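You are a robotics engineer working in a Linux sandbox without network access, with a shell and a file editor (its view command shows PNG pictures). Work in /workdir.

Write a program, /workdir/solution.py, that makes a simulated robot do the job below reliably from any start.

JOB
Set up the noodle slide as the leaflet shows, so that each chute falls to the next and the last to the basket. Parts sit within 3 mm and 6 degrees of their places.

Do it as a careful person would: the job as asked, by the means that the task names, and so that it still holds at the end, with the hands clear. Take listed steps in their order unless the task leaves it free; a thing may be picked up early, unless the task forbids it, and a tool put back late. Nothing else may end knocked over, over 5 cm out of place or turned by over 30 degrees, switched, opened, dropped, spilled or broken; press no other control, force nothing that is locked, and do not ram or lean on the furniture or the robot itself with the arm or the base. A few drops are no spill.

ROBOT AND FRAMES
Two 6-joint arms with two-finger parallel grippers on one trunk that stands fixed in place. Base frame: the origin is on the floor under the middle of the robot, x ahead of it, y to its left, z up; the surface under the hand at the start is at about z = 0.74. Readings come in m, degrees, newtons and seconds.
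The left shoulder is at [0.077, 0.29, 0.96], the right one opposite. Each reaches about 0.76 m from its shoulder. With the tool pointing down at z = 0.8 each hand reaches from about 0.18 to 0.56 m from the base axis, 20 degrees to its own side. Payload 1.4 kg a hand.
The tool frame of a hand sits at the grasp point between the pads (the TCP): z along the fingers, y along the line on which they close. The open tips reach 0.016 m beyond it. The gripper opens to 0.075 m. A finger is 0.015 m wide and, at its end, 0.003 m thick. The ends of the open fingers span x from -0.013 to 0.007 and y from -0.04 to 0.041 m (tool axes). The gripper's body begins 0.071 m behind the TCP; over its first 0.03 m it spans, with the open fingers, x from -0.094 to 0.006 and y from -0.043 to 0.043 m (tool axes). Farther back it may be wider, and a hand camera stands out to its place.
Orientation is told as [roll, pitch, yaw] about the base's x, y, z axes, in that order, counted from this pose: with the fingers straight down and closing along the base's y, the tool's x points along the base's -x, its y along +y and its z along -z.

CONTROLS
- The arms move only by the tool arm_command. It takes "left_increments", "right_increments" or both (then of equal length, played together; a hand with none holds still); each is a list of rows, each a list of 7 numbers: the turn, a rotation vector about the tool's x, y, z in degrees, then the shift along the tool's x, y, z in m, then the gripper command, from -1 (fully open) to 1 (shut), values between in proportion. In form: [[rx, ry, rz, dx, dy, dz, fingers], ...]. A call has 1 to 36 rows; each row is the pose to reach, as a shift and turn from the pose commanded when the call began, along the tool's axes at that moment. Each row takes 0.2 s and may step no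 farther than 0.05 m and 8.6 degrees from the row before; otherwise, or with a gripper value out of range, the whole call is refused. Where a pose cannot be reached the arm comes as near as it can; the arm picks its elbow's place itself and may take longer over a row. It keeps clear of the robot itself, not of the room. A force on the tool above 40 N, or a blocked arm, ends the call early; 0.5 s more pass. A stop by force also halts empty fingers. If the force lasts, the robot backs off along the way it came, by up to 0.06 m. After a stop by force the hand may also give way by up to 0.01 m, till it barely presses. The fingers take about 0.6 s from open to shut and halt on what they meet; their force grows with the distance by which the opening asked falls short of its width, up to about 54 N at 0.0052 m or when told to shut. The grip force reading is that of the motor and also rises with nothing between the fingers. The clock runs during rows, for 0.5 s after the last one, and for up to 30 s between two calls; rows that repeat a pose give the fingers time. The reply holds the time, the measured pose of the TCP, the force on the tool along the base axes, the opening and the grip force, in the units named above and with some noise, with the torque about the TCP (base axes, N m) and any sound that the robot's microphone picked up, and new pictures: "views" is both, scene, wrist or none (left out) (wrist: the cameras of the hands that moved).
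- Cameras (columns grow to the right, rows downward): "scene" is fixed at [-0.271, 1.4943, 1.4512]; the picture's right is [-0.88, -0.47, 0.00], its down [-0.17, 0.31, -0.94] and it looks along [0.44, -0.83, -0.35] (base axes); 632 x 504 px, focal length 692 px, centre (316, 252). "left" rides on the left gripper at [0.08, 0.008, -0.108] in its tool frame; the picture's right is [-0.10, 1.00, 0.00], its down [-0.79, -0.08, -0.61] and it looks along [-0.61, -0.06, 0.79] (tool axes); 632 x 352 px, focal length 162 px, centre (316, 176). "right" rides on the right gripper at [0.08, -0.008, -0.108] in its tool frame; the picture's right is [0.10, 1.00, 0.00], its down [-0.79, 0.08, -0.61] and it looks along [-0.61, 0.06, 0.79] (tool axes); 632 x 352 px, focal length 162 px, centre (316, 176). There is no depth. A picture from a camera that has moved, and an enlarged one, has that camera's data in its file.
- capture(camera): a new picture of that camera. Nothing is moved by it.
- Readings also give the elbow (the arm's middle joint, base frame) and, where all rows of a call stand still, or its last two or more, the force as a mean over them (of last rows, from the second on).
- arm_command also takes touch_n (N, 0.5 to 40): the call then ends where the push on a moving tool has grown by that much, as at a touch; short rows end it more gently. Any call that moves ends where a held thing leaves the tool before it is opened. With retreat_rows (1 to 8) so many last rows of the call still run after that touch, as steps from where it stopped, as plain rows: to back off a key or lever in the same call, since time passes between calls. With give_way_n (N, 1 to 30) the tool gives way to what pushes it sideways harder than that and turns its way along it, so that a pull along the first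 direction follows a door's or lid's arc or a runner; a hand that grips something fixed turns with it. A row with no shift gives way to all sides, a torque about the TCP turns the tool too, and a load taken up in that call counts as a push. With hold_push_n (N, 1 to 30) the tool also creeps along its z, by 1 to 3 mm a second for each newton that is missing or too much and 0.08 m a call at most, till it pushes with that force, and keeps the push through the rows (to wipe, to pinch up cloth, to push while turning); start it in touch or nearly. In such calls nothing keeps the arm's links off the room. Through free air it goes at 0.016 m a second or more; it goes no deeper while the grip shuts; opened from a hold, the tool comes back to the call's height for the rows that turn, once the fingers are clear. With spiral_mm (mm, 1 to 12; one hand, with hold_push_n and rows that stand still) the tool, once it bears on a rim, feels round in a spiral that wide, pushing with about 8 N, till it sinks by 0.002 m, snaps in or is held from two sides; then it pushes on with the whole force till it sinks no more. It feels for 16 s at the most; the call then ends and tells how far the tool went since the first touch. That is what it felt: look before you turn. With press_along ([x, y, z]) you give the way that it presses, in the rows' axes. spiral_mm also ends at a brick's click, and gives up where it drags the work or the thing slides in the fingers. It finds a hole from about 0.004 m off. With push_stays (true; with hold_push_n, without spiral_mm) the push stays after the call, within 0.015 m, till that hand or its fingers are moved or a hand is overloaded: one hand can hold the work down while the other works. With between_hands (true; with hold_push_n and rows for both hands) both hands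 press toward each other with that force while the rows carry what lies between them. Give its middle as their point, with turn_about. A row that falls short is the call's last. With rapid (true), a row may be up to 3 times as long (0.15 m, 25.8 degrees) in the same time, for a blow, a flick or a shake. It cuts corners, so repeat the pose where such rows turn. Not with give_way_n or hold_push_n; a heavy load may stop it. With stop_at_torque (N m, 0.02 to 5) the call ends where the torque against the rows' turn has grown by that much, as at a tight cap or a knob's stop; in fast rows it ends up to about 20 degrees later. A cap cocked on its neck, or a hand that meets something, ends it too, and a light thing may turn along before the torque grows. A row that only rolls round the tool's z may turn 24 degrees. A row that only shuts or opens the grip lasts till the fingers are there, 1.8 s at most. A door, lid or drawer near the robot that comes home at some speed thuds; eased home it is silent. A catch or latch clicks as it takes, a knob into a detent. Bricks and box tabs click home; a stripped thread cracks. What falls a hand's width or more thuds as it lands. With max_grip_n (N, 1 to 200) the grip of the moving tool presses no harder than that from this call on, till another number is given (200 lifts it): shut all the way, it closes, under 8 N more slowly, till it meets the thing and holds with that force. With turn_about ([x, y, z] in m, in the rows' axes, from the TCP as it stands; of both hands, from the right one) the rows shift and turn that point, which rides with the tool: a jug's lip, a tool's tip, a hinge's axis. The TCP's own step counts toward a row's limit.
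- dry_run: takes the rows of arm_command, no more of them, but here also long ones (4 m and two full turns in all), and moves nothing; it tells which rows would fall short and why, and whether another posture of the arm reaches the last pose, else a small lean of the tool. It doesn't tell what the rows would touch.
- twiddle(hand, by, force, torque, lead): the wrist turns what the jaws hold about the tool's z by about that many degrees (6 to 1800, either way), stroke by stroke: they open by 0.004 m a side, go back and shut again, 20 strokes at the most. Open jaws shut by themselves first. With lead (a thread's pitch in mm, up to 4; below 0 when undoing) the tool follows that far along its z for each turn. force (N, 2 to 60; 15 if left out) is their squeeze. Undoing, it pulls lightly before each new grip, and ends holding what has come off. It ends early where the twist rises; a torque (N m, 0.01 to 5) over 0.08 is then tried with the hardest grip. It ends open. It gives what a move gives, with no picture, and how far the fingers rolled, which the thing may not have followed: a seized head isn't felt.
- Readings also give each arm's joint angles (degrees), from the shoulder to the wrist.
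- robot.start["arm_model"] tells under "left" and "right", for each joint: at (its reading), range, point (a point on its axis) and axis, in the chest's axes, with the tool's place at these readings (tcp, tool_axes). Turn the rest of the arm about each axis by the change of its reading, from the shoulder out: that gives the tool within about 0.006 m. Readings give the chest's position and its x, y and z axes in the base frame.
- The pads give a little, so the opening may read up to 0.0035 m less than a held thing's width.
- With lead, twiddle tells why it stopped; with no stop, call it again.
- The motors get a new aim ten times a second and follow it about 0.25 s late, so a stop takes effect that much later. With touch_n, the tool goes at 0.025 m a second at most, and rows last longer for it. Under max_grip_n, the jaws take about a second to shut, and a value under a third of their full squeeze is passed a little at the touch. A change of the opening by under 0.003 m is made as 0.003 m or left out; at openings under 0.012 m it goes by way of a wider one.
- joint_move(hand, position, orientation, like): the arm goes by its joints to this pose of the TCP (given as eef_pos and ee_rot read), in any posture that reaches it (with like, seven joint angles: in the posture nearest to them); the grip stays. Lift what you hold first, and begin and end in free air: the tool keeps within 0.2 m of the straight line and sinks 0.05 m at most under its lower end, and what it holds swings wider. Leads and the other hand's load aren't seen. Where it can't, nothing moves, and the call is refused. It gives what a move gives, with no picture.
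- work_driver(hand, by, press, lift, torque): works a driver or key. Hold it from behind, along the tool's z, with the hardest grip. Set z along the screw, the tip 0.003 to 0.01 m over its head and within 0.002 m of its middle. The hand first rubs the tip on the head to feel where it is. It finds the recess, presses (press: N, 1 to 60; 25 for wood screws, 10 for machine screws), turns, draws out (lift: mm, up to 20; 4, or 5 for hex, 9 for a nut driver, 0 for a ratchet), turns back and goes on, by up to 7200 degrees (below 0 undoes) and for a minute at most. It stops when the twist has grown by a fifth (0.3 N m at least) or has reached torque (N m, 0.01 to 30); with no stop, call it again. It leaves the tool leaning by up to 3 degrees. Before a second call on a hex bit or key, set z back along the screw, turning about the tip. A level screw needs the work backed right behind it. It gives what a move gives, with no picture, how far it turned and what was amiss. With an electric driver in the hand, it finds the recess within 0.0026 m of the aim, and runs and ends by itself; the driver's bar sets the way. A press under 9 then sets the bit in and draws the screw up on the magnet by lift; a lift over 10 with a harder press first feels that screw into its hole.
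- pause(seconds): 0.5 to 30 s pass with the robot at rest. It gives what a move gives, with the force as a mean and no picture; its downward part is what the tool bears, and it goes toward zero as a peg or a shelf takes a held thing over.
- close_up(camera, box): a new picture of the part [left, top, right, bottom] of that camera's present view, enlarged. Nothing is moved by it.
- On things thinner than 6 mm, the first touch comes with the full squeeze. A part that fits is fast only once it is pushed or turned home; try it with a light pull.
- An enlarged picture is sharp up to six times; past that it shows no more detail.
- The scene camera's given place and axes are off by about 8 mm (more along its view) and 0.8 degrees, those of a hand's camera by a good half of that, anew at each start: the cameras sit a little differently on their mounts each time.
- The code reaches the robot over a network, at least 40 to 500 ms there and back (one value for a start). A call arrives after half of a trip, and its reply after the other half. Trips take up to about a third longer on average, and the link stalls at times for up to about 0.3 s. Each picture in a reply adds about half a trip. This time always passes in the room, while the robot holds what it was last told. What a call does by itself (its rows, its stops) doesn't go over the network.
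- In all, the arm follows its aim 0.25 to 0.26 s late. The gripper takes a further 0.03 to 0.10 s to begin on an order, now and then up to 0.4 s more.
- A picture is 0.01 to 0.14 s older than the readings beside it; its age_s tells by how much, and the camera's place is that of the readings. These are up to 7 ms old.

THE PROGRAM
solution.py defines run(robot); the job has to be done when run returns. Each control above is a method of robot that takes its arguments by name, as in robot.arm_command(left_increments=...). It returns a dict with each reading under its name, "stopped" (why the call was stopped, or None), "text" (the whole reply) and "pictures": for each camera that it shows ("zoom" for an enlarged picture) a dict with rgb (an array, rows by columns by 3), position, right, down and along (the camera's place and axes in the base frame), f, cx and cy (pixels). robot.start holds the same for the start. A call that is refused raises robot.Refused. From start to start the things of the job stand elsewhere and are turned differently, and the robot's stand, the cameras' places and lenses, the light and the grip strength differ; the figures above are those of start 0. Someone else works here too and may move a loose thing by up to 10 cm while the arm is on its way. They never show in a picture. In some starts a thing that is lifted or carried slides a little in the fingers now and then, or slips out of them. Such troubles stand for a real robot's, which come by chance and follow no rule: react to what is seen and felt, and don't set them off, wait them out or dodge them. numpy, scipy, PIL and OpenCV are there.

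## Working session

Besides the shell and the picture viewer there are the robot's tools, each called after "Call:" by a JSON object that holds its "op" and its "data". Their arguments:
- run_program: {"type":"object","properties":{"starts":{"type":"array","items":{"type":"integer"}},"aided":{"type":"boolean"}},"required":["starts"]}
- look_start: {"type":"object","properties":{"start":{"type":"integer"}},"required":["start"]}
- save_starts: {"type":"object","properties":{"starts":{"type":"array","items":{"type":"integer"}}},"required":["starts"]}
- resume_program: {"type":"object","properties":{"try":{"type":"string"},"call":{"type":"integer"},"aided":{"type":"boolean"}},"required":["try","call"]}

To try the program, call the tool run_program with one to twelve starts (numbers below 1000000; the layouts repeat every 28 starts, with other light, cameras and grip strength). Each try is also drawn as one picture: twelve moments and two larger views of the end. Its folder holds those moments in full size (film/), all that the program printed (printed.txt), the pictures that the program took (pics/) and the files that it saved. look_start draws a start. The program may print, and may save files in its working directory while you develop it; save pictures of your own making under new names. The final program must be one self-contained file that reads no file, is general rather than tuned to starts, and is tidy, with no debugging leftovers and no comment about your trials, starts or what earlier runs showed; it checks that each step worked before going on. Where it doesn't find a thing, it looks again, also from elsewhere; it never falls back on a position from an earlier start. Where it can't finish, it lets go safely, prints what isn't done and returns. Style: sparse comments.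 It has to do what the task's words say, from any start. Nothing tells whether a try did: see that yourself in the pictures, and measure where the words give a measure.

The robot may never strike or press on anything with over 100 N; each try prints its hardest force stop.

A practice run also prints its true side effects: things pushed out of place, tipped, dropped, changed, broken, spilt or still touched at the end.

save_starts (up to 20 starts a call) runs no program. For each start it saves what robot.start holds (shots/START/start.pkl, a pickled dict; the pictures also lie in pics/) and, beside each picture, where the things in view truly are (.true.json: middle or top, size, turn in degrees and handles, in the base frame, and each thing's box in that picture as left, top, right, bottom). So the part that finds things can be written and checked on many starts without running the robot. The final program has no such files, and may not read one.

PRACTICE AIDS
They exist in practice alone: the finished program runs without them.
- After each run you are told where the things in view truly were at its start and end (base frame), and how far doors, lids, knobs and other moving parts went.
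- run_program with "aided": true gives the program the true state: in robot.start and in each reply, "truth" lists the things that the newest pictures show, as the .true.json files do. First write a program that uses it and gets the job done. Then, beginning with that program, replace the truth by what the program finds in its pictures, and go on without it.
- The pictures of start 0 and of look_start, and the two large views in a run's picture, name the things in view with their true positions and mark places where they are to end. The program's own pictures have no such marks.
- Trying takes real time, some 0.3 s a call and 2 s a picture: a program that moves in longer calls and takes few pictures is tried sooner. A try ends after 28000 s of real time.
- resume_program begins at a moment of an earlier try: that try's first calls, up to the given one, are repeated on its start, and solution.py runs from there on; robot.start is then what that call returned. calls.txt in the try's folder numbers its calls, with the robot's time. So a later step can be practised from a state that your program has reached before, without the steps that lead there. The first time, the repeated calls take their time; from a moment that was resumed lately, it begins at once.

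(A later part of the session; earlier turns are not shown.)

View /workdir/tmp/a.png

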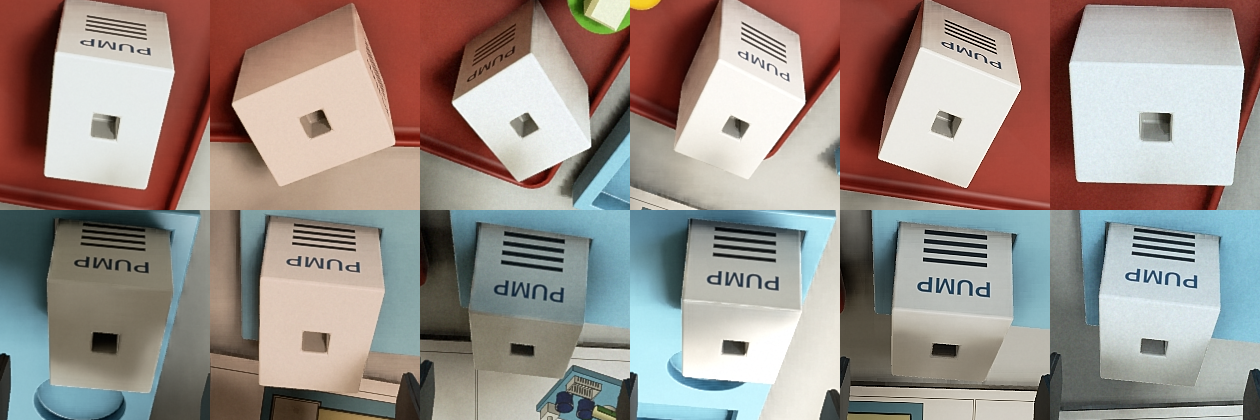

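```bash
cd /workdir && wc -l src/*.py && cat mk.sh && cat src/job.py
```

```text
   165 src/arm.py
    40 src/colour.py
    54 src/dev.py
   328 src/fit.py
   633 src/job.py
   164 src/kin.py
   272 src/parts.py
   167 src/plan.py
   208 src/seek.py
   123 src/shape.py
    91 src/xa.py
    52 src/xp.py
  2297 total
#!/bin/sh
# mk.sh [final] : builds solution.py
cd /workdir/src
ALL="kin shape colour fit parts arm seek plan job"
if [ "$1" = final ]; then for n in $ALL; do cat $n.py; done | grep -v '#DBG' > ../solution.py
else for n in ${*:-$ALL} dev; do cat $n.py; done > ../solution.py; fi


# ----------------------------------------------------------------------- the job

PATIENCE = 40
OVERVIEW = [140, 0, 492, 196]
VANTAGES = (0.34, 0.06), (0.47, 0.15), (0.34, 0.26), (0.5, 0.33), (0.34, 0.42), (0.47, 0.51)
GLANCES = (-0.08, 0.08, 0.92, -70, 5), (-0.12, 0, 0.92, 20, 10), (-0.14, 0.03, 0.89, -20, 45), (-0.03, 0.03, 0.9, -10, 30)


class Descent:
    """Takes the load straight down to its seat, a function that tells where that is by what is known now."""
    ERRORS = grid(*[np.linspace(-0.003, 0.003, 13)] * 2, [0])

    def __init__(self, arm, seat, entry, slack):
        self.arm, self.seat, self.entry, self.slack = arm, seat, entry, slack
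        self.bias, self.aim, self.entered, self.height, self.runs = np.zeros(6), np.zeros(3), np.zeros(3), 0.0, 0
        self.odds, self.grip = np.exp(-0.5 * (norm(self.ERRORS) / 0.0012) ** 2), arm.held.T

    def miss(self):
        return misfit(self.arm.held.place(), moved(self.seat(), self.aim))

    def aligned(self, leave):
        return norm(self.miss()[:2]) < leave * self.slack and norm(self.miss()[3:]) < leave * rad(3)

    def move(self, *heights, rest=4):
        tools = [displaced(moved(self.seat(), self.aim + h * EZ), self.bias) @ inv(self.arm.held.T) for h in heights]
        if norm(offset(self.arm.fk(self.arm.solve(tools[-1])) @ self.arm.hand.T @ self.arm.fingers.T, tools[-1])[:3]) > 0.003:
            raise Setback('the place is out of reach')
        self.height = heights[-1]
        self.arm.straight(*tools, pace=0.006, rest=rest)

    def line_up(self, look):
        """Ends just above the rim. The joints stick, so each correction takes a fresh run-up."""
        for n in range(24):
            height, leave = self.entry + (0.0045 if self.runs else 0.01), 0.35 + 0.02 * n
            self.move(height + 0.014, height)
            self.runs += 1
            say('  rehearse', 1000 * height, mmdeg(self.miss()), self.aligned(leave), self.arm.force)  #DBG
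            if look and self.runs > 1 and self.aligned(leave + 0.3):
                look()
                look = None
            error = self.miss() - np.r_[height * EZ, 0, 0, 0]
            if norm(error[:3]) > 0.012:
                raise Setback('the hand does not come to the place')
            if self.runs > 1 and self.aligned(leave) and self.miss()[2] > self.entry + 0.0005:
                while self.aligned(leave + 0.15) and self.miss()[2] > self.entry + 0.002 + 0.0002 * n and self.height > self.entry - 0.004:
                    self.move(self.height - 0.003, rest=3)
                    say('  creep', 1000 * self.height, mmdeg(self.miss()), self.arm.force)  #DBG
                if self.aligned(leave + 0.15):
                    return
            self.bias -= error * max(1 / self.runs, 0.35, min(norm(error[:2]) / 0.004, 0.8))

    def press(self, push):
        """Goes down till home or held up."""
        lag, self.entered = self.miss()[2] - self.height, self.miss()[:3] * (EX + EY) + self.aim
        self.grip = self.arm.held.T
        while self.miss()[2] > 0.0005 and self.miss()[2] - self.height < lag + push:
            lag = min(lag, self.miss()[2] - self.height)
            self.move(self.height - 0.003, rest=2)
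            say('  step', 1000 * self.height, mmdeg(self.miss()), self.arm.force)  #DBG
            if norm(self.miss()[:2]) > self.slack + (0.001 if self.miss()[2] > self.entry - 0.003 else 0.0025):
                break

    def inside(self):
        """Whether even the highest point of the load's foot is well past the rim."""
        kind = self.arm.held.kind
        left = self.miss()[2] + norm(self.miss()[3:5]) * (0.005 if kind.pegged else kind.shape.high[1])
        say('  pressed', mmdeg(self.miss()), 1000 * left)  #DBG
        return left < self.entry - 0.004

    def back_off(self):
        """After coming down on the rim: aims at where the opening is now likeliest to be."""
        part = self.arm.held
        raised = np.cross(EZ, misfit(part.place(), part.parent.place() @ self.grip)[3:]) * (not part.kind.pegged)
        say('  BLOCKED', 1000 * self.entered[:2], deg(raised[:2]))  #DBG
        self.move(self.entry + 0.015)
        self.odds *= 1 - 0.95 * self.chance(self.entered)
        if norm(raised) > rad(2):
            self.odds *= 0.05 + ramp((self.entered + self.ERRORS) @ unit(raised), 0, self.slack)
        self.aim = self.ERRORS[(self.chance(self.ERRORS[:, None]) @ self.odds).argmax()]

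    def chance(self, d):
        """Of going in when this far off, for each error that the measurement may have."""
        return ramp(norm(d + self.ERRORS), 1.4 * self.slack, 0.3 * self.slack)


class Job:
    def __init__(self, robot):
        self.belief, self.rng = Belief(), np.random.default_rng(0)
        self.arms = [Arm(robot, side, self.belief) for side in ('left', 'right')]
        self.arms[0].other, self.arms[1].other = self.arms[::-1]
        camera = Body(camera_of(robot.start['pictures']['scene']))
        self.scene = Eye(robot, 'scene', self.belief.add(camera, spread([0.008, 0.008, 0.015], 0.8)))
        self.base, self.slots = Part(BASE, np.eye(4)), leaflet_steps()
        self.things, self.shunned, self.surveys, self.stop, self.origin = [], [], 0, None, None
        self.stale, self.fresh, self.lost, self.checked, self.tries, self.watcher = True, False, False, False, 0, None

    def solids(self, without=None):
        return FURNITURE + [block for thing in self.things if thing is not without for block in thing.solids()]

    def fitted(self):
        return [slot.part for slot in self.slots if slot.part]

    def loose(self):
        return [thing for thing in self.things if thing.kind in STOCK and thing.parent is None]

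    def support(self, slot):
        return slot.on.part if slot.on else self.base

    def seat(self, slot):
        """Where the slot is now; the way round is taken from the base, for its support may have gone in turned."""
        T, home = self.support(slot).place(), self.base.place() @ (slot.on.home if slot.on else np.eye(4))
        turned_back = T @ self.support(slot).kind.turns
        return turned_back[norm(offset(home, turned_back)[:, 3:]).argmin()] @ slot.T

    def go(self, arm, goal):
        self.dismiss()
        if np.abs(arm.other.q - arm.other.parking).max() > rad(8):
            self.travel(arm.other, arm.other.parking)
        self.travel(arm, goal)

    def travel(self, arm, goal):
        solids = self.solids(arm.held) + arm.other.bulk(arm.other.q, 0.04)
        for margin in 0.022, 0.014, 0.007:
            path = route(arm, goal, max(arm.width, arm.opening), solids, margin, self.rng)
            if path is not None:
                say('  go', arm.side, len(path), margin, where(arm.fk(goal)))  #DBG
                return arm.follow(*path[:, None])
        raise Setback('no clear way')

    def watch(self, arm, seat):
        """Lets the idle hand look on while this one fits its load."""
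        for q in lookouts(arm, seat, self.scene.camera.T[:3, 3], self.solids(arm.held))[:9:4]:
            with contextlib.suppress(Setback):
                arm.other.opening = NARROW
                self.travel(arm.other, q)
                self.watcher = arm.other
                return

    def dismiss(self):
        watcher, self.watcher = self.watcher, None
        if watcher:
            self.travel(watcher, watcher.parking)

    def park(self):
        self.dismiss()
        for arm in self.arms:
            self.travel(arm, arm.parking)

    def vantage(self, arm, p, heading, lean):
        """Takes the camera to look from about there; False if that cannot be done."""
        q = arm.ik(pose(hand_axes(rad(heading), rad(lean + np.arange(0, 45, 3))), np.add(p, np.outer([0, 0.04, 0.08], EZ))[:, None]))
        q = q[arm.margin(q) > rad(6)]
        q = q[gaps(arm, q, OPEN, self.solids()) > 0.025] if len(q) else q
        if len(q):
            arm.opening = OPEN
            self.go(arm, q[0])
        return len(q) > 0

    def scene_view(self, points):
        self.belief.loosen(self.scene.camera, spread(0.0003, 0.02))
        picture = self.scene.picture(self.scene.whole.box_round(points))
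        return View(picture, self.scene.camera, self.scene.whole.grey, self.arms[0].outside + self.arms[1].outside)

    def hand_views(self, arm, points):
        return [a.view(points) for a in (arm, self.watcher) if a]

    def all_views(self, arm, points):
        return self.hand_views(arm, points) + [self.scene_view(points)]

    def look(self, views, sought, reaches):
        self.belief.fit(views, self.things, sought, reaches)
        snap(self, views, sought)  #DBG

    # ---- getting the bearings

    def find_base(self, view):
        blue = likeness(view.smooth, view.grey)[..., BLUE] > 0.6
        labels, count = ndimage.label(ndimage.binary_opening(blue, np.ones((3, 3))))
        before, tries = self.belief.save(), []
        for label in 1 + np.argsort(-np.bincount(labels.ravel())[1:])[:2]:
            points = view.on_level(np.argwhere(labels == label)[:, ::-1], TABLE + 0.015)
            middle, _, angle = cv2.minAreaRect(points[:, :2].astype(np.float32))
            for turn in range(4):
                self.base.T = upright((*middle, TABLE), rad(angle + 90 * turn))
                self.belief.add(self.base, spread([0.03, 0.03, 0.0002], [0.03, 0.03, 8]))
                self.belief.fit([view], [self.base] + self.fitted(), [self.base], (60, 30, 12, 4))
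                tries.append((self.base.match * (self.base.seen > 150), self.belief.save()))
                self.belief.restore(before)
        match, best = max(tries + [(0, before)], key=lambda t: t[0])
        say('base', [round(t[0], 2) for t in tries])  #DBG
        self.belief.restore(best if match > 0.7 else before)
        return match > 0.7

    def calibrate(self):
        """Learns the errors of joints and cameras by looking at the base from several sides."""
        for arm in self.arms:
            for x, y in (0.33, 0.1), (0.3, 0), (0.38, 0.2):
                self.vantage(arm, (x, y * arm.sign, 1.01), -20 * arm.sign, 15)
                if self.things or self.find_base(arm.view(box=[105, 0, 527, 234])):
                    break
            else:
                raise Setback('the base is not to be seen')
            self.things = [self.base]
            self.look([arm.view(self.base.corners(0.03))], [self.base], (60, 30, 12, 4))
            x, y = self.base.T[:2, 3]
            for dx, dy, z, heading, lean in GLANCES:
                if self.vantage(arm, (x + dx, y + dy * arm.sign, z), heading * arm.sign, lean):
                    self.look([arm.view(self.base.corners(0.02))], [self.base], (40, 16, 6, 3))
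            view = arm.view(apply(arm.tool, CORNERS * (0.01, 0.05, 0.02)))
            view.screen = []
            self.belief.fit([view], [arm.fingers], [arm.fingers], (24, 10, 4))
            say('calibrated', arm.side, self.base.match, arm.fingers.match, deg(arm.joints.error), where(self.base.T))  #DBG
            self.vantage(arm, (0.34, 0.06 * arm.sign, 1.01), 0, 15)

    def check_base(self):
        self.park()
        before = self.belief.save()
        self.belief.loosen(self.base, spread([0.002, 0.002, 0], [0, 0, 0.5]))
        self.look([self.scene_view(self.base.corners(0.05))], [self.base], (60, 24, 10, 4))
        say('scene', self.base.match, self.base.seen, where(self.base.T))  #DBG
        if self.base.match < 0.6:
            self.belief.restore(before)
            self.find_base(self.scene_view(self.base.corners(0.12)))
        self.lost = False

    def look_round(self, vantages):
        """Views from above, each with a camera of its own that stays where it was."""
        self.check_base()
        views = []
        for arm in self.arms:
            for x, y in vantages + self.rng.uniform(-0.03, 0.03, (len(vantages), 2)) * (self.surveys > 0):
                if self.vantage(arm, (x, y * arm.sign, 1.01), 0, 15):
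                    views.append(arm.view(box=OVERVIEW))
                    self.look(views[-1:], [self.base], (16, 8, 3))
                    views[-1].camera = self.belief.freeze(arm.eye.camera)
                    views[-1].screen = [Body(inv(arm.eye.camera.T), b.shape, views[-1].camera) for b in (arm.hand, arm.fingers)]
            self.travel(arm, arm.parking)
        self.forget(*self.loose())
        self.review(views + [self.scene_view(np.r_[self.base.corners(0.08), self.base.corners() + 0.26 * EZ])])
        self.belief.drop(*[view.camera for view in views])
        return views

    def survey(self):
        """Finds the trays, the leaflet and all parts that are not in place."""
        survey = Survey(self.look_round(VANTAGES), (0.2, -0.75), (0.85, 0.8))
        self.things = [thing for thing in self.things if thing.kind not in FIXTURES]
        for kind in FIXTURES + (CHUTE, POST, CUP, BASKET, PUMP, SPOUT, DISH, RISER):
            missing = STOCK.get(kind, 1) - sum(thing.kind is kind for thing in self.things)
            find(survey, self.things, kind, missing, 0.6 if self.surveys % 2 == 0 else 0.5)
        self.surveys, self.stale, self.fresh = self.surveys + 1, False, True

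    def forget(self, *parts):
        self.belief.drop(*parts)
        self.things = [thing for thing in self.things if thing not in parts]

    def lose(self, arm):
        self.forget(arm.held)
        arm.held, self.stale = None, True

    def seated(self, slot, part):
        """Whether the part has gone home; if so, it is from now on taken to ride on its support."""
        homes = self.seat(slot) @ part.kind.turns
        home = homes[norm(offset(homes, part.place())[:, 3:]).argmin()]
        d = offset(home, part.place())
        say('  seated?', slot.name, mmdeg(d), part.match, part.seen, true_of(part, self.base))  #DBG
        if norm(d[:2]) > 0.005 or d[2] > 0.0028 or norm(d[3:5]) > part.kind.play[3] + rad(4) or abs(d[5]) > rad(8) and not part.kind.round:
            return False
        if part.kind is SPOUT:  #DBG
            say('  riser leans', mmdeg(offset(slot.on.part.home, slot.on.part.T)))  #DBG
        self.belief.hang(part, self.support(slot))
        part.home = inv(part.parent.place()) @ home
        return True

    def rest(self, *parts, wobble=np.inf):
        """Parts that have gone home keep within the play of their places."""
        for part in parts:
            play = np.minimum(part.kind.play, [1, 1, 1, wobble, wobble, 1])
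            part.T = nudge(part.home, np.clip(offset(part.home, part.T), -play, play))
< truncated lines 301-368 >
...  view = arm.view(np.concatenate([other.corners(0.01) for other in near]))
            for other in near:
                copy = settle([view], [t for t in self.things if t is not other], Part(other.kind, other.T), [other.T],
                              level_doubt(other.T, [0.004, 0.004, 0.001], [1, 1, 5]), (16, 8, 4))
                say('  near', other.kind.name, copy.match, copy.seen)  #DBG
                if copy.seen > 50 and copy.match < 0.35:
                    raise Setback('the %s has been moved' % other.kind.name)

    def pick(self, arm, part, g):
        kind = part.kind
        arm.opening = kind.openings[g]
        self.go(arm, arm.solve(part.T @ kind.grasps[g] @ shift(z=-BACK)))
        before, view, saved = part.T, arm.view(part.corners(0.015)), self.belief.save()
        self.belief.loosen(part, level_doubt(part.T, [0.0015, 0.0015, 0.0008], 0.3))
        self.look([view], [part], (24, 10, 4))
        if part.match < 0.7:
            other, doubt = Part(kind, before), level_doubt(before, 0.004, 4)
            others = [t for t in self.things if t is not part]
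            cast_about([view], others + [other], other, doubt, 60)
            say('  wide', part.match, part.detail)  #DBG
            if settle([view], others, other, [other.T], doubt, (10, 4)).detail > part.detail + 0.05:
                self.belief.restore(saved)
                part.T = other.T
                self.belief.add(part, doubt)
                self.look([view], [part], (6, 3))
        change, tool = offset(before, part.T), part.T @ kind.grasps[g]
        say('  close', part.match, part.seen, mmdeg(change), where(part.T), true_of(part, self.base))  #DBG
        if part.match < 0.5:
            self.shunned.append((arm, before @ kind.grasps[g]))
            self.belief.restore(saved)
            self.belief.drop(part)
            raise Setback('the %s is not seen clearly' % kind.name)
        if norm(change[:3]) > 0.007 or norm(change[3:]) > rad(5):
            return
        self.shunned.append((arm, tool))
        near = tool @ shift(z=-0.025)
        arm.straight(near, pace=0.012, rest=3)
        bias = -misfit(arm.tool, near)
        for _ in range(3):
            arm.straight(displaced(tool, bias), pace=0.006, rest=3)
            miss = misfit(arm.tool, tool)
            say('  reach', mmdeg(bias), mmdeg(miss))  #DBG
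            if norm(miss[:3]) < 0.002:
                break
            bias -= 0.7 * miss
        arm.grip(0, kind.force)
        say('  width', 1000 * arm.width, 1000 * kind.widths[g])  #DBG
        if abs(arm.width - kind.widths[g]) > 0.005 or arm.width < 0.0006:
            arm.grip(kind.openings[g])
            self.belief.drop(part)
            raise Setback('the %s is not in the fingers' % kind.name)
        arm.held, arm.held_width, self.origin, self.fresh, self.tries = part, arm.width, part.T, False, 0
        self.belief.hang(part, arm.fingers)
        self.belief.loosen(part, felt_at(part.T, spread([0.0008, 0.002, 0.0005], [2, 0.7, 2])))
        before = part.T
        self.look([arm.view(part.corners(0.005))], [part], (20, 10, 4))
        say('  gripped', part.match, mmdeg(offset(inv(before), inv(part.T))), sd(self.belief.doubt_of(part, arm.fingers)))  #DBG
        arm.straight(moved(displaced(tool, bias), (kind.entry + LIFT) * EZ), pace=0.008, rest=0)

    def check_hold(self, arm, view):
        """Finds the load anew if it has slid in the fingers."""
        part, tries = arm.held, []
        before, pixels = part.T, view.project(part.corners())
        slide = level_doubt(part.place(), [0.001, 0.001, 0.003], 0) + felt_at(part.T, spread([0.002, 0.0003, 0.002], [1.5, 5, 1.5]))
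        down = np.r_[-part.place()[2, :3], 0, 0, 0]
        if Outline(view, part, self.things).rim.sum() < 25:
            say('  blind')  #DBG
            return self.belief.loosen(part, slide)
        for n, reach in enumerate([0, 24, 70] + [40] * 24):
            if n > 2:
                if max(t[1] for t in tries) > 0.75:
                    break
                part.step(self.rng.multivariate_normal(down * self.rng.uniform(0, 0.022), 2 * slide))
            if reach:
                cast_about([view], self.things, part, slide * (reach / 35) ** 2, reach)
            fit([view], self.things, [part], [part], slide / 4, (8, 4) if reach else (4, 3))
            slid = norm(view.project(part.corners()) - pixels).mean() / view.f * 0.13 > 0.001
            tries.append((part.detail - 0.05 * (reach > 0), part.match, slid, part.T))
            part.T = before
        _, match, slid, after = max(tries, key=lambda t: t[0])
        say('  in hand', np.array([t[0] for t in tries[:3]]), len(tries), match, 'SLID' * int(slid), mmdeg(offset(inv(before), inv(after))))  #DBG
        if match < 0.3:
            snap(self, [view], [part])  #DBG
            if arm.width < min(0.004, arm.held_width / 2):
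                self.lose(arm)
            raise Setback('the %s is not to be seen in the fingers' % part.kind.name)
        part.T = after if slid else before
        self.belief.loosen(part, slide * (1 if slid else 0.05))

    def measure(self, arm, seat, supports, first=False):
        """Measures the load against its place, with the hand's camera and the scene's."""
        part = arm.held
        points = np.r_[part.corners(0.006), apply(seat, CORNERS * 0.025)]
        views = self.all_views(arm, points) + (self.hand_views(arm, self.base.corners(0.01)) if first else [])
        self.belief.loosen(self.base, spread([0.0003, 0.0003, 0], [0, 0, 0.1]))
        self.check_hold(arm, views[0])
        saved = self.belief.save()
        for reaches in (24, 10, 5, 3), (80, 30, 12, 4):
            self.look(views, [part] + supports, reaches)
            say('  measured', *['%.2f/%d' % (b.match, b.seen) for b in [part] + supports], sd(self.belief.doubt_of(part, supports[0])), true_of(part, self.base))  #DBG
            if all(body.seen < 100 or body.match > 0.4 for body in supports):
                return
            self.belief.restore(saved)
        self.stale = self.lost = True
        raise Setback('the place of the %s is not where it was' % part.kind.name)

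    def shaken(self, arm, supports, wobble=rad(0.5)):
        """Allows for what a touch may have shifted. With no weight on it, even the riser stands upright."""
        self.belief.loosen(arm.hand, spread(0.001, 0.3))
        self.belief.loosen(self.base, spread([0.001, 0.001, 0], [0, 0, 0.3]))
        self.rest(*supports[:-1], wobble=wobble)

    def insert(self, arm, seat, supports):
        part = arm.held
        descent = Descent(arm, seat, part.kind.entry, part.kind.slack)
        self.rest(*supports[:-1], wobble=rad(0.5))
        self.watch(arm, seat())
        self.measure(arm, seat(), supports, first=True)
        for _ in range(6):
            descent.line_up(lambda: self.measure(arm, seat(), supports))
            descent.press(0.006 if part.kind.pegged else 0.004)
            self.check_hold(arm, arm.view(part.corners(0.006)))
            if descent.inside():
                self.shaken(arm, supports)
                self.measure(arm, seat(), supports)
                if descent.inside():
                    return
            descent.back_off()
            self.shaken(arm, supports)
        raise Setback('the %s does not go in' % part.kind.name)

    def rock(self, arm, slot, opening):
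        """The spout's weight tips the riser in its socket unless that has been rocked back first; even then it may."""
        part, riser = arm.held, self.support(slot)
        riser.T = riser.home
        seat, foot = self.seat(slot), apply(riser.place(), PEG_HEIGHT / 1000 * EZ)
        tool = moved(seat, misfit(part.place(), seat)[2] * EZ) @ inv(part.T)
        others = [thing for thing in self.things if thing not in (part, riser)]

        def tipped(T, angle):
            R = about(seat[:3, 1], rad(angle))
            return pose(R, foot - R @ foot) @ T

        arm.straight(arm.tool, pace=0.003, rest=2)
        for n in range(7):
            for angle, within in (-6, 0.003), (-1.5, 0.002), (0, 0.0007):
                arm.ease(tipped(tool, angle), within)
                say('  rocked', angle, mmdeg(offset(seat, part.place())), arm.force)  #DBG
            arm.grip(opening, rows=16)
            views, droop = self.all_views(arm, part.corners(0.02)), pose(about(EY, rad(3.5)))
            free = settle(views, others, Part(SPOUT, seat), [tipped(seat, angle) @ droop for angle in (0, 1.5, 3)],
                          spread([0.003, 0.003, 0.001], 2), (20, 10, 4))
            say('  let go', free.match, free.detail, mmdeg(offset(seat, free.T)), true_of(riser, self.base))  #DBG
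            if norm(misfit(free.T, seat)[:2]) < 0.0025 + 0.0005 * n or free.match < 0.5 or n == 6:
                return
            arm.ease(free.T @ inv(part.T), 0.0015)
            arm.grip(0, SPOUT.force)
            if abs(arm.width - arm.held_width) > 0.004:
                return

    def set_down(self, arm, spot):
        descent = Descent(arm, spot, 0.0045, 0.01)
        self.check_hold(arm, arm.view(arm.held.corners(0.006)))
        descent.line_up(None)
        descent.press(0.003)

    def put(self, arm, slot, aside=False):
        """Takes the load to its slot or its planned stop; failing that, to any free place."""
        part, kind = arm.held, arm.held.kind
        solids, openings = self.solids(part), np.minimum(arm.held_width + np.array([0.019, 0.011]), OPEN)
        lay_flat = apply(self.origin, part.shape.points)[:, 2].min() < TABLE + 0.008 and kind is not RISER
        choices = [lambda: [self.stop], lambda: [self.origin] * int(lay_flat),
                   lambda: spots(part, self.things, kind.rests[:kind is not RISER]), lambda: spots(part, self.things, kind.rests[1:]),
                   lambda: spots(part, self.things, [kind.resting(hand_axes(0, rad(20)) @ part.T[:3, :3])])]
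        for stops in (choice() for choice in choices[aside:]):
            if stops:
                seats = np.array([self.seat(slot) if stop is None else stop for stop in stops])[:, None] @ kind.turns
                tools = (seats @ inv(part.T)).reshape(-1, 4, 4)
                costs = np.array([rate(arm, tools, np.full(len(tools), o), kind.entry, solids) for o in openings]) + [[0], [2]]
                costs += 0.3 * norm(np.nan_to_num(arm.ik(tools))[:, 4:])
                if np.isfinite(costs.min()):
                    break
        else:
            raise Setback('nowhere to put the %s' % kind.name)
        o, n, k = np.unravel_index(costs.argmin(), (2,) + seats.shape[:2])
        stop = stops[n]
        say('put', slot.name, 'slot' if stop is None else where(stop), costs.min())  #DBG

        def seat():
            return (self.seat(slot) if stop is None else stop) @ kind.turns[k]

        self.go(arm, arm.solve(moved(seat(), (kind.entry + LIFT) * EZ) @ inv(part.T)))
        if stop is None:
            self.insert(arm, seat, self.support(slot).chain())
            if kind is SPOUT:
                self.rock(arm, slot, openings[o])
        else:
            self.set_down(arm, seat)
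        left_at = part.place()
        arm.grip(openings[o])
        arm.held = None
        self.belief.drop(part)
        part.parent, part.T = None, left_at if stop is None else seat()
        arm.straight(arm.tool @ shift(z=-BACK), pace=0.012)
        if stop is None:
            self.confirm(arm, slot, part)

    def confirm(self, arm, slot, part):
        points, supports = part.corners(0.02), self.support(slot).chain()
        views = self.all_views(arm, points)
        self.shaken(arm, supports, np.inf)
        self.look(views, supports, (40, 16, 8, 4))
        self.forget(part)
        if not self.take_stock(slot, views):
            self.things.append(part)
        self.shunned = []
        if not slot.part:
            raise Setback('the %s is not seated' % part.kind.name)

    def advance(self, slot):
        self.checked = False
        for arm in self.arms:
            if arm.held:
                self.tries += 1
                if self.lost and self.tries < 3:
                    return self.check_base()
                return self.put(arm, slot, aside=self.lost or self.tries > (8 if slot.kind is RISER else 3))
        if self.stale:
            return self.survey()
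        parts = [part for part in self.loose() if part.kind is slot.kind]
        astray = [part for part in parts if level_at(part.corners(), [self.base]) > TABLE and part.corners()[:, 2].min() > TABLE + 0.004]
        cost, stage = plan(self.arms, self.things, astray or parts, self.seat(slot), self.shunned)
        if stage is None:
            raise Setback('no %s within reach' % slot.kind.name)
        part, arm, g, self.stop = stage
        say('PICK' if part in self.belief.bodies else '  aim', self.slots.index(slot), slot.name, arm.side, cost, where(part.T), 'lean', deg(np.arccos(-0.9999 * (part.T @ part.kind.grasps[g])[2, 2])), 1000 * part.kind.widths[g], self.stop is not None and where(self.stop))  #DBG
        if part in self.belief.bodies:
            self.pick(arm, part, g)
        else:
            self.inspect(arm, part)

    def recover(self):
        """Gets the hands clear; with nothing in them, everything is looked at anew."""
        for arm in self.arms:
            if arm.held and abs(arm.width - arm.held_width) > min(0.005, arm.held_width / 2):
                self.lose(arm)
        self.stale = self.stale or not any(arm.held for arm in self.arms)
        for arm in self.arms:
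            if gaps(arm, arm.q[None], arm.width, self.solids(arm.held), arm.held)[0] < 0.005:
                arm.straight(moved(arm.tool, LIFT * EZ) if arm.held else arm.tool @ shift(z=-BACK), pace=0.008)

    def work(self):
        setbacks, troubled = 0, False
        while setbacks < PATIENCE:
            slot = next((slot for slot in self.slots if not slot.part), None)
            try:
                if troubled:
                    troubled = False
                    self.recover()
                elif not self.things:
                    self.calibrate()
                elif slot:
                    self.advance(slot)
                elif not self.checked:
                    self.look_round(VANTAGES[:3])
                    self.checked = True
                else:
                    return
            except Setback as why:
                say('SETBACK', why)  #DBG
                setbacks, troubled = setbacks + 1, True
        self.let_go(slot)
        print('Not in place:', ', '.join(slot.name for slot in self.slots if not slot.part))

    def let_go(self, slot):
        for arm in sorted(self.arms, key=lambda arm: not arm.held) * 3:
            with contextlib.suppress(Setback):
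                self.recover()
                if arm.held:
                    self.put(arm, slot, aside=True)
                self.dismiss()
                self.travel(arm, arm.parking)


def run(robot):
    Job(robot).work()
```

```bash
cd /workdir && cat src/seek.py && cat src/xp.py && cat src/dev.py
```

```text
# ------------------------------------------------------------- finding things

def sharpness(difference, level):
    contrast = difference / (6 + 0.07 * level)
    return contrast ** 2 / (1 + contrast ** 2)


class Survey:
    """Several views laid over each other on level planes: where edges and paints agree, something stands."""
    CELL, LAYER, BINS, TOP = 0.0025, 0.006, 8, 0.09

    def __init__(self, views, low, high):
        self.views, self.layers = views, {}
        self.cells = np.stack(np.meshgrid(*[np.arange(a, b, self.CELL) for a, b in zip(low, high)], indexing='ij'), -1)
        self.size = self.cells.shape[:2]
        self.likeness, self.clear = [likeness(v.smooth, v.grey) for v in views], []
        for view in views:
            clear = np.ones(view.rgb.shape[:2], np.float32)
            for body in view.screen:
                for triangle in view.project(apply(body.place(), body.shape.tris)):
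                    cv2.fillConvexPoly(clear, triangle.astype(np.int32), 0)
            self.clear.append(cv2.erode(clear, np.ones((9, 9)), borderValue=0))

    def showing(self, part):
        return [view for view in self.views if view.inside(view.project(apply(part.T, part.shape.middle)), -60)]

    def sights(self, z):
        """For each view: the block of cells it shows at this height, their pixels, and how much it counts there."""
        points = np.dstack([self.cells, np.full(self.size, z)])
        for k, view in enumerate(self.views):
            pixels, eye = view.project(points).astype(np.float32), view.camera.place()[:3, 3]
            weight = cv2.remap(self.clear[k], pixels, None, cv2.INTER_NEAREST) * ramp(norm(points - eye), 0.75, 0.3)
            for block in ndimage.find_objects((weight > 0).astype(int)):
                yield k, block, points[block], np.ascontiguousarray(pixels[block]), weight[block].astype(np.float32)

    def layer(self, n):
        """Maps of edges in each direction, then of each paint; from 0 to 255."""
        if n not in self.layers:
            total, count = np.zeros(self.size + (self.BINS + PAINTS,), np.float32), np.full(self.size, 0.02, np.float32)
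            turn = np.arange(self.BINS) * math.pi / self.BINS
            for k, block, _, pixels, weight in self.sights(TABLE + n * self.LAYER):
                rgb = cv2.remap(self.views[k].smooth, pixels, None, cv2.INTER_LINEAR, borderMode=cv2.BORDER_REPLICATE)
                gx, gy = (cv2.Sobel(rgb, -1, *order, scale=0.25) for order in ((0, 1), (1, 0)))
                way = np.arctan2(2 * (gx * gy).sum(2), (gx * gx - gy * gy).sum(2)) / 2
                steep = norm(np.hypot(gx, gy))
                edges = sharpness(steep, rgb.mean(2))[..., None] * np.cos(way[..., None] - turn, dtype=np.float32) ** 12
                edges = cv2.dilate(edges * (steep > 0.6 * cv2.dilate(steep, np.ones((3, 3))))[..., None], np.ones((3, 3)))
                paints = self.likeness[k][tuple(np.clip(pixels + 0.5, 0, self.views[k].size - 1).astype(int).T[::-1])].swapaxes(0, 1)
                paints[..., OTHER] = np.minimum(edges[..., :3].max(2), edges[..., 3:6].max(2))
                total[block] += weight[..., None] * np.dstack([np.maximum(edges - 0.5 * np.roll(edges, self.BINS // 2, 2), 0), paints])
                count[block] += weight
            self.layers[n] = np.ascontiguousarray(np.moveaxis(255 * total / count[..., None], 2, 0), np.uint8)
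        return self.layers[n]

    def gather(self, points, channels, level):
        """The mean of the maps at these offsets from every cell."""
        total, (w, h) = np.zeros(self.size, np.uint16), self.size
        for (i, j), z, channel in zip(np.round(points[:, :2] / self.CELL).astype(int), points[:, 2], channels):
            if abs(i) < w and abs(j) < h:
                maps = self.layer(round((level + z - TABLE) / self.LAYER))[:, max(i, 0):w + min(i, 0), max(j, 0):h + min(j, 0)]
                total[max(-i, 0):w + min(-i, 0), max(-j, 0):h + min(-j, 0)] += maps[channel].max(0)
        return total / np.float32(255 * len(points))

    def scores(self, kind, rest, level):
        """How well the thing's outline from above and its paint suit each cell, for some yaws."""
        above = View(dict(rgb=np.zeros((400, 400, 3)), f=2000, cx=200, cy=200), Body(pose(np.diag([1, -1, -1]), 3 * EZ)), None)
        body = Body(rest, kind.shape)
        outline = Outline(above, body, [body], 3)
        rim, core = apply(rest, outline.P), apply(rest, kind.core)
        some = np.flatnonzero(outline.rim & (rim[:, 2] < self.TOP))
        some, core = some[::len(some) // 80 + 1], core[core[:, 2] < self.TOP]
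        rim, core, ways = rim[some], core[::len(core) // 40 + 1], np.arctan2(-outline.normal[some, 1], outline.normal[some, 0])
        span = np.diff(kind.yaws)[0] / (len(kind.turns) if abs(rest[2, 2]) > 0.99 else 1)
        yaws = kind.yaws[0] + np.linspace(0, span, int(span * norm(rim[:, :2]).max() / 0.006) + 2)[:-1]
        paints = [[self.BINS + p for p in kind.paints]] * len(core)
        for yaw in yaws:
            bins = np.round((ways + yaw) * self.BINS / math.pi).astype(int)[:, None] % self.BINS
            R = about(EZ, yaw)
            yield yaw, self.gather(rim @ R.T, bins, level) * self.gather(core @ R.T, paints, level)

    def poles(self, radius, level):
        """How much each cell looks like the foot of a white pole."""
        total, count = np.zeros(self.size, np.float32), np.full(self.size, 3, np.float32)
        for z in np.arange(0.03, 0.18, 0.025):
            for k, block, points, _, weight in self.sights(level + z):
                view = self.views[k]
                across = unit(np.cross(points - view.camera.place()[:3, 3], EZ))
                inner, outer = (radius - 0.002) * across, (radius + 0.002) * across
                a, b, c, d, middle, above = (
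                    cv2.remap(view.smooth, view.project(points + step).astype(np.float32), None, cv2.INTER_LINEAR)
                    for step in (-outer, -inner, inner, outer, 0, 0.012 * EZ))
                sides = np.minimum(sharpness(norm(a - b), b.mean(2)), sharpness(norm(d - c), c.mean(2)))
                even = 1 - sharpness(norm(middle - above), middle.mean(2))
                pole = sides * even * likeness(middle, view.grey)[..., WHITE] * ramp(np.minimum(b, c).mean(2) / (middle.mean(2) + 1), 0.3, 0.6)
                total[block] += weight * cv2.dilate(pole, np.ones((3, 3)))
                count[block] += weight
        yield 0.0, total / count

    def guesses(self, kind, rest, level):
        """The likeliest places, each with a score and its likeliest poses."""
        standing = kind is RISER and rest[2, 2] > 0.9
        yaws, scores = zip(*(self.poles(kind.shape.high[0], level) if standing else self.scores(kind, rest, level)))
        scores = ndimage.gaussian_filter(np.array(scores), (0, 0.7, 0.7))
        best = scores.max(0)
        peaks = np.argwhere((best == ndimage.maximum_filter(best, 9)) & (best > 0.1))
        for i, j in peaks[np.argsort(-best[tuple(peaks.T)])[:80]]:
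            near = scores[:, max(i - 4, 0):i + 5, max(j - 4, 0):j + 5]
            by_yaw = near.max((1, 2))
            tops = np.flatnonzero((by_yaw == ndimage.maximum_filter(by_yaw, 5, mode='wrap')) & (by_yaw > 0.7 * best[i, j]))
            tops = tops[np.argsort(-by_yaw[tops])[:2]]
            cells = [np.unravel_index(near[k].argmax(), near.shape[1:]) + np.maximum((i - 4, j - 4), 0) for k in tops]
            yield best[i, j], [upright((*self.cells[tuple(c)], level), yaws[k]) @ rest for k, c in zip(tops, cells)]


def level_at(points, things):
    """The height of the highest floor under these points."""
    return TABLE + max([t.kind.floor for t in things
                        if (np.abs(apply(inv(t.T), points)[..., :2]) < t.shape.high[:2]).all(-1).any()] + [0])


def overlap(part, things):
    points = apply(part.place(), part.kind.core)
    return max([np.mean(distance(points, block) < (-0.005 if thing.kind in FIXTURES[:2] else 0.001))
                for thing in things if thing is not part for block in thing.solids()] + [0])


def socket_shows(views, things, pump):
    """From -1 to 1: whether the pump's socket is seen where it should be; 0 if it would be hidden anyway."""
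    found = np.concatenate([o.pull(np.zeros(len(o)), 1.5)[0][(norm(o.P[:, :2]) < 0.008) & (o.P[:, 2] > 0.049)]
                            for o in outlines_of(views, things, [pump], 4)] + [[]])
    return (2 * found - 1).sum() / (len(found) + 8)


def settle(views, things, part, starts, doubt, reaches):
    """Moves a part to the best fit from several starts."""
    tries, bodies = [], [t for t in things if t is not part] + [part]
    for part.T in starts:
        fit(views, bodies, [part], [part], doubt, reaches)
        worth = part.detail
        if part.kind is CHUTE:  # tilted, a chute looks much like itself end for end
            worth -= 0.3 * min(tilt_of(part.T), rad(10))
        if part.kind is PUMP:
            worth += 0.2 * socket_shows(views, bodies, part)
        tries.append((worth, dict(vars(part))))
    vars(part).update(max(tries, key=lambda t: t[0])[1])
    return part


def lookalikes(part):
    """Poses that a rough look may have mistaken for the part's."""
    kind, poses = part.kind, part.T @ upright((0, 0, 0), rad([0, 30, -30] if len(part.kind.turns) == 4 else [0]))
    if kind is CHUTE:
        poses, foot = [part.T, part.T @ END_FOR_END], apply(part.T, TROUGH[:3, 3]) - TROUGH[:3, 3]
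        return poses + [upright(foot, yaw_of(T)) for T in poses if tilt_of(part.T) < rad(20)]
    flips = {PUMP: [90, 180, 270], POST: [180] * int(tilt_of(part.T) > rad(30))}.get(kind, [])
    return [T @ shift(z=0.025) @ pose(about(EX, rad(angle))) @ shift(z=-0.025) for angle in [0] + flips for T in poses]


def tumble(views, things, part):
    """Tries a part as leaning on something. Gives the doubt that goes with that, if it then suits the views better."""
    before, floor = dict(vars(part)), apply(part.T, part.shape.points)[:, 2].min()
    place, doubt = np.r_[apply(part.T, part.shape.middle)[:2], floor], level_doubt(part.T, [0.008, 0.008, 0.005], [12, 12, 15])
    tips = rot(np.r_[grid(*[[-0.35, 0, 0.35]] * 2, [0]), grid(*[[-0.12, 0.12]] * 2, [0])])
    settle(views, things, part, [moved(part.kind.resting(R @ part.T[:3, :3]), place) for R in tips], doubt, (20, 10, 5, 3))
    if part.detail > before['detail'] + 0.06 and apply(part.T, part.shape.points)[:, 2].min() > TABLE - 0.005:
        return doubt
    vars(part).update(before)


def candidates(survey, things, kind, rest, height, tilt, most):
    for score, starts in survey.guesses(kind, rest, height):
        part = Part(kind, starts[0])
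        centre, leaning = apply(part.T, kind.shape.middle), tilt > 5
        level = height if leaning else level_at(centre if kind in STOCK else apply(part.T, kind.core), things)
        starts = [moved(T, (level - height) * EZ) for T in starts]
        part.T = starts[0]
        if abs(level - height) < 0.01 and overlap(part, things) < (0.3 if leaning else 0.1) and (level == TABLE or kind in STOCK):
            doubt = level_doubt(part.T, [0.006, 0.006, 0.006 if leaning else 0.002], [tilt, tilt, 15])
            yield settle(survey.showing(part), things, part, starts, doubt, (10, 5, 3))
            most -= 1
            if not most:
                return


def find(survey, things, kind, count, enough):
    """Adds up to `count` things of a kind; it is sought lying in other ways, on the base or leaning only if need be."""
    found, parts, loose = [], [], kind in STOCK

    def accept(least):
        parts.sort(key=lambda part: -part.match)
        for part in parts:
            if len(found) < count and part.match > least and part.seen > 30 and part not in found and overlap(part, found) < 0.1:
                found.append(part)

    for rests, height, tilt in ((kind.rests[:1], 0.003, 1.5), (kind.rests[1:], 0.003, 1.5),
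                                (kind.rests * loose, BASE.floor, 1.5), (kind.leanings() * loose, 0.004, 12)):
        if len(found) < count:
            parts += [part for rest in rests
                      for part in candidates(survey, things + found, kind, rest, TABLE + height, tilt, count - len(found) + 3)]
            accept(0.75)
    if len(found) < count and loose:
        for part in [part for part in parts if part not in found and overlap(part, found) < 0.1][:count - len(found) + 3]:
            tumble(survey.showing(part), things + found, part)
    accept(enough)
    say('find', kind.name, *['%.2f%s%s' % (p.match, where(p.T), '*' * (p in found)) for p in parts[:count + 2] if p.match > 0.4])  #DBG
    things += found


_follow=Arm.follow
def follow(self,*legs,pace=0.03,rest=4,**o):
    d=DEV.get('drop')
    if not(self.held and d==self.held and pace==0.03): return _follow(self,*legs,pace=pace,rest=rest,**o)
    DEV['drop']=None; rows=[self.aim]
    for leg in legs: rows+=self.rows(rows[-1],leg,pace)
    k=max(1,int(DEV['rng'].uniform(0.05,0.55)*len(rows))); self.send(rows[1:k+1]+[rows[k]]*2)
    say('DROP',self.held.kind.name,where(self.held.place())); self.opening=min(OPEN,self.width+0.008); self.send([self.aim]*3); self.opening=0; self.send([self.aim]*5)
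    raise Setback('dropped')
Arm.follow=follow
_pick=Job.pick
def pick(self,arm,part,g):
    if 'rng' not in DEV:
        DEV['rng']=np.random.default_rng(int(1e4*abs(self.base.T[0,3]))); DEV['todo']=list(DEV['rng'].permutation(['post','chute','cup','basket','pump','riser','spout','post','chute'])[:3]); say('WILL DROP',DEV['todo'])
    _pick(self,arm,part,g)
    if arm.held and part.kind.name in DEV['todo'] and DEV['rng'].uniform()<{'post':0.4,'chute':0.5}.get(part.kind.name,1): DEV['todo'].remove(part.kind.name); DEV['drop']=part
Job.pick=pick
PATIENCE=16
def creep(arm,tool,way,stop):
    aim=arm.target
    for _ in range(20):
        miss=misfit(arm.tool,tool)[:3]; along=miss@way
        if along>stop-0.0005: break
        aim=moved(aim,way*np.clip(0.4*(stop-along),0.0005,0.002)-0.25*(miss-along*way)); arm.straight(aim,pace=0.002,rest=2)
def rock(self, arm, slot, opening):
    part, riser = arm.held, self.support(slot)
    riser.T = riser.home
    seat, foot = self.seat(slot), apply(riser.place(), PEG_HEIGHT / 1000 * EZ)
    level = moved(seat, misfit(part.place(), seat)[2] * EZ)
    others = [thing for thing in self.things if thing not in (part, riser)]
    def tipped(T, angle):
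        R = about(seat[:3, 1], rad(angle))
        return pose(R, foot - R @ foot) @ T
    arm.straight(arm.tool, pace=0.003, rest=2)
    V=[(e,z,n) for e in (-3,-1.5,0) for z in (0,2) for n in (0,3)]*2
    for n,(end,dz,nose) in enumerate([V[k] for k in DEV['rng'].permutation(len(V))]+[(-1.5,1,3)]):
        tool=moved(level,dz/1000*EZ)@pose(about(EY,rad(nose)))@inv(part.T)
        arm.ease(tipped(tool,-6),0.003); a=mmdeg(offset(seat, part.place()))
        arm.ease(tipped(tool,-2.5),0.002)
        arm.straight(tipped(arm.target,2.5+end*0.29-0.8),pace=0.002,rest=2); c=DEV['calls']
        creep(arm,tool,seat[:3,0],end/1000); b=mmdeg(offset(seat, part.place())); c=DEV['calls']-c
        arm.grip(opening, rows=16); h=mmdeg(offset(seat, part.place()))
        views, droop = self.all_views(arm, part.corners(0.02)), pose(about(EY, rad(3.5)))
        free = settle(views, others, Part(SPOUT, seat), [tipped(seat, angle) @ droop for angle in (0, 1.5, 3)], spread([0.003, 0.003, 0.001], 2), (20, 10, 4))
        say('TRIAL',end,dz,nose,c,a[:3],b,h[:3],'=>',mmdeg(offset(seat, free.T)),free.match,true_of(riser, self.base))
        if free.match < 0.5 or n==len(V): return
        arm.ease(free.T @ inv(part.T), 0.0015)
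        arm.grip(0, SPOUT.force)
        if abs(arm.width - arm.held_width) > 0.004: return
Job.rock=rock


import pickle as _pickle, time as _time, io as _io
np.set_printoptions(precision=2,suppress=True,linewidth=220)
_LOG=[None]; _T0=_time.time(); DEV={'rounds':9,'calls':0,'pics':0,'truth':{}, 'time':0}
def say(*a):
    if _LOG[0] is None: _LOG[0]=open(DEV.get('logname','log.txt'),'w')
    print('[%d p%d %ds]'%(DEV['calls'],DEV['pics'],_time.time()-_T0),*[round(float(x),2) if isinstance(x,(float,np.floating)) else x for x in a],file=_LOG[0],flush=True)
def mmdeg(d): return (np.asarray(d)*[1000,1000,1000,57.3,57.3,57.3]).round(1)
def sd(C): return mmdeg(np.sqrt(np.diag(C)))
def where(T): return '(%.0f %.0f %.0f y%.0f t%.0f)'%(*(1000*T[:3,3]),deg(yaw_of(T)),deg(tilt_of(T)))
def keep(name,x): DEV.setdefault('kept',{}).setdefault(name,[]).append(x)
class Recorder:
    def __init__(s,robot):
        s.robot,s.start,s.Refused,s.out=robot,robot.start,robot.Refused,open('calls.pkl','wb'); s.write('start',{},robot.start)
    def write(s,name,kw,r):
        d=dict(r); d['pictures']={k:{**p,'rgb':None} for k,p in (r.get('pictures') or {}).items()}
        _pickle.dump((name,kw,d),s.out); s.out.flush()
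        if r.get('truth'): DEV['truth']=r['truth']
    def __getattr__(s,name):
        def call(**kw):
            r=getattr(s.robot,name)(**kw); DEV['calls']+=1; DEV['pics']+=len(r.get('pictures') or {}); s.write(name,kw,r)
            for p in (r.get('pictures') or {}).values(): p['n']=DEV['calls']
            if name=='arm_command':
                t=[l for l in r['text'].split('\n') if not l.startswith(('left_','right_','time','chest')) and 'joints allow' not in l and 'stops so far' not in l]
                if t or r['stopped']: say('  NOTE',r['stopped'],str(t)[:300])
            return r
        return call
PATIENCE=8
_run=run
def run(robot):
    try: _run(robot if DEV.get('replay') else Recorder(robot))
    except BaseException:
        import traceback; say(traceback.format_exc()); raise
    finally:
        if 'kept' in DEV and not DEV.get('replay'): _pickle.dump(DEV['kept'],open('kept.pkl','wb'))
_NAMES={'post':'post piece','cup':'dipping cup','dish':'spring onion dish','pump':'water pump','basket':'noodle basket','chute':'bamboo chute','riser':'riser pipe','base':'noodle slide base'}
def true_of(part,base):
    """estimate minus truth, in the base's frame"""
    T=DEV['truth']; ts=[t for v in (T.values() if isinstance(T,dict) else [T]) for t in (v['things'] if isinstance(v,dict) else v)] if T else []
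    for t in ts:
        if t['name']==_NAMES['base']: DEV['tb']=t
    ts=[t for t in ts if t['name']==_NAMES.get(part.kind.name)]
    if not ts or 'tb' not in DEV: return ''
    B=upright((*DEV['tb']['centre'][:2],0.74),rad(DEV['tb']['yaw'])); P=B@inv(base.place())@part.place(); c=apply(P,part.shape.middle)
    t=min(ts,key=lambda t:norm(c-t['centre']))
    return 'ERR(%.0f %.0f %.0f y%.0f t%.0f/%s)'%(*(1000*(c-t['centre'])),wrap(deg(yaw_of(P))-t['yaw'],360/len(part.kind.turns)),deg(tilt_of(P)),t.get('tilt'))
def snap(job,views,sought):
    if DEV.get('replay'): return
    if 'snaps' not in DEV: DEV['snaps']=open('snaps.pkl','wb')
    for v in views:
        scr=[('palm' if b.shape is PALM else 'cam' if b.shape is CAMERA_HOUSING else 2*abs(b.shape.points[:,1]).min(),b.place()) for b in v.screen]
        _pickle.dump((v.n,v.camera.place(),v.f,v.centre,v.grey,scr,[(t.kind.name,t.place(),t in sought) for t in job.things]),DEV['snaps'])
    DEV['snaps'].flush()
```

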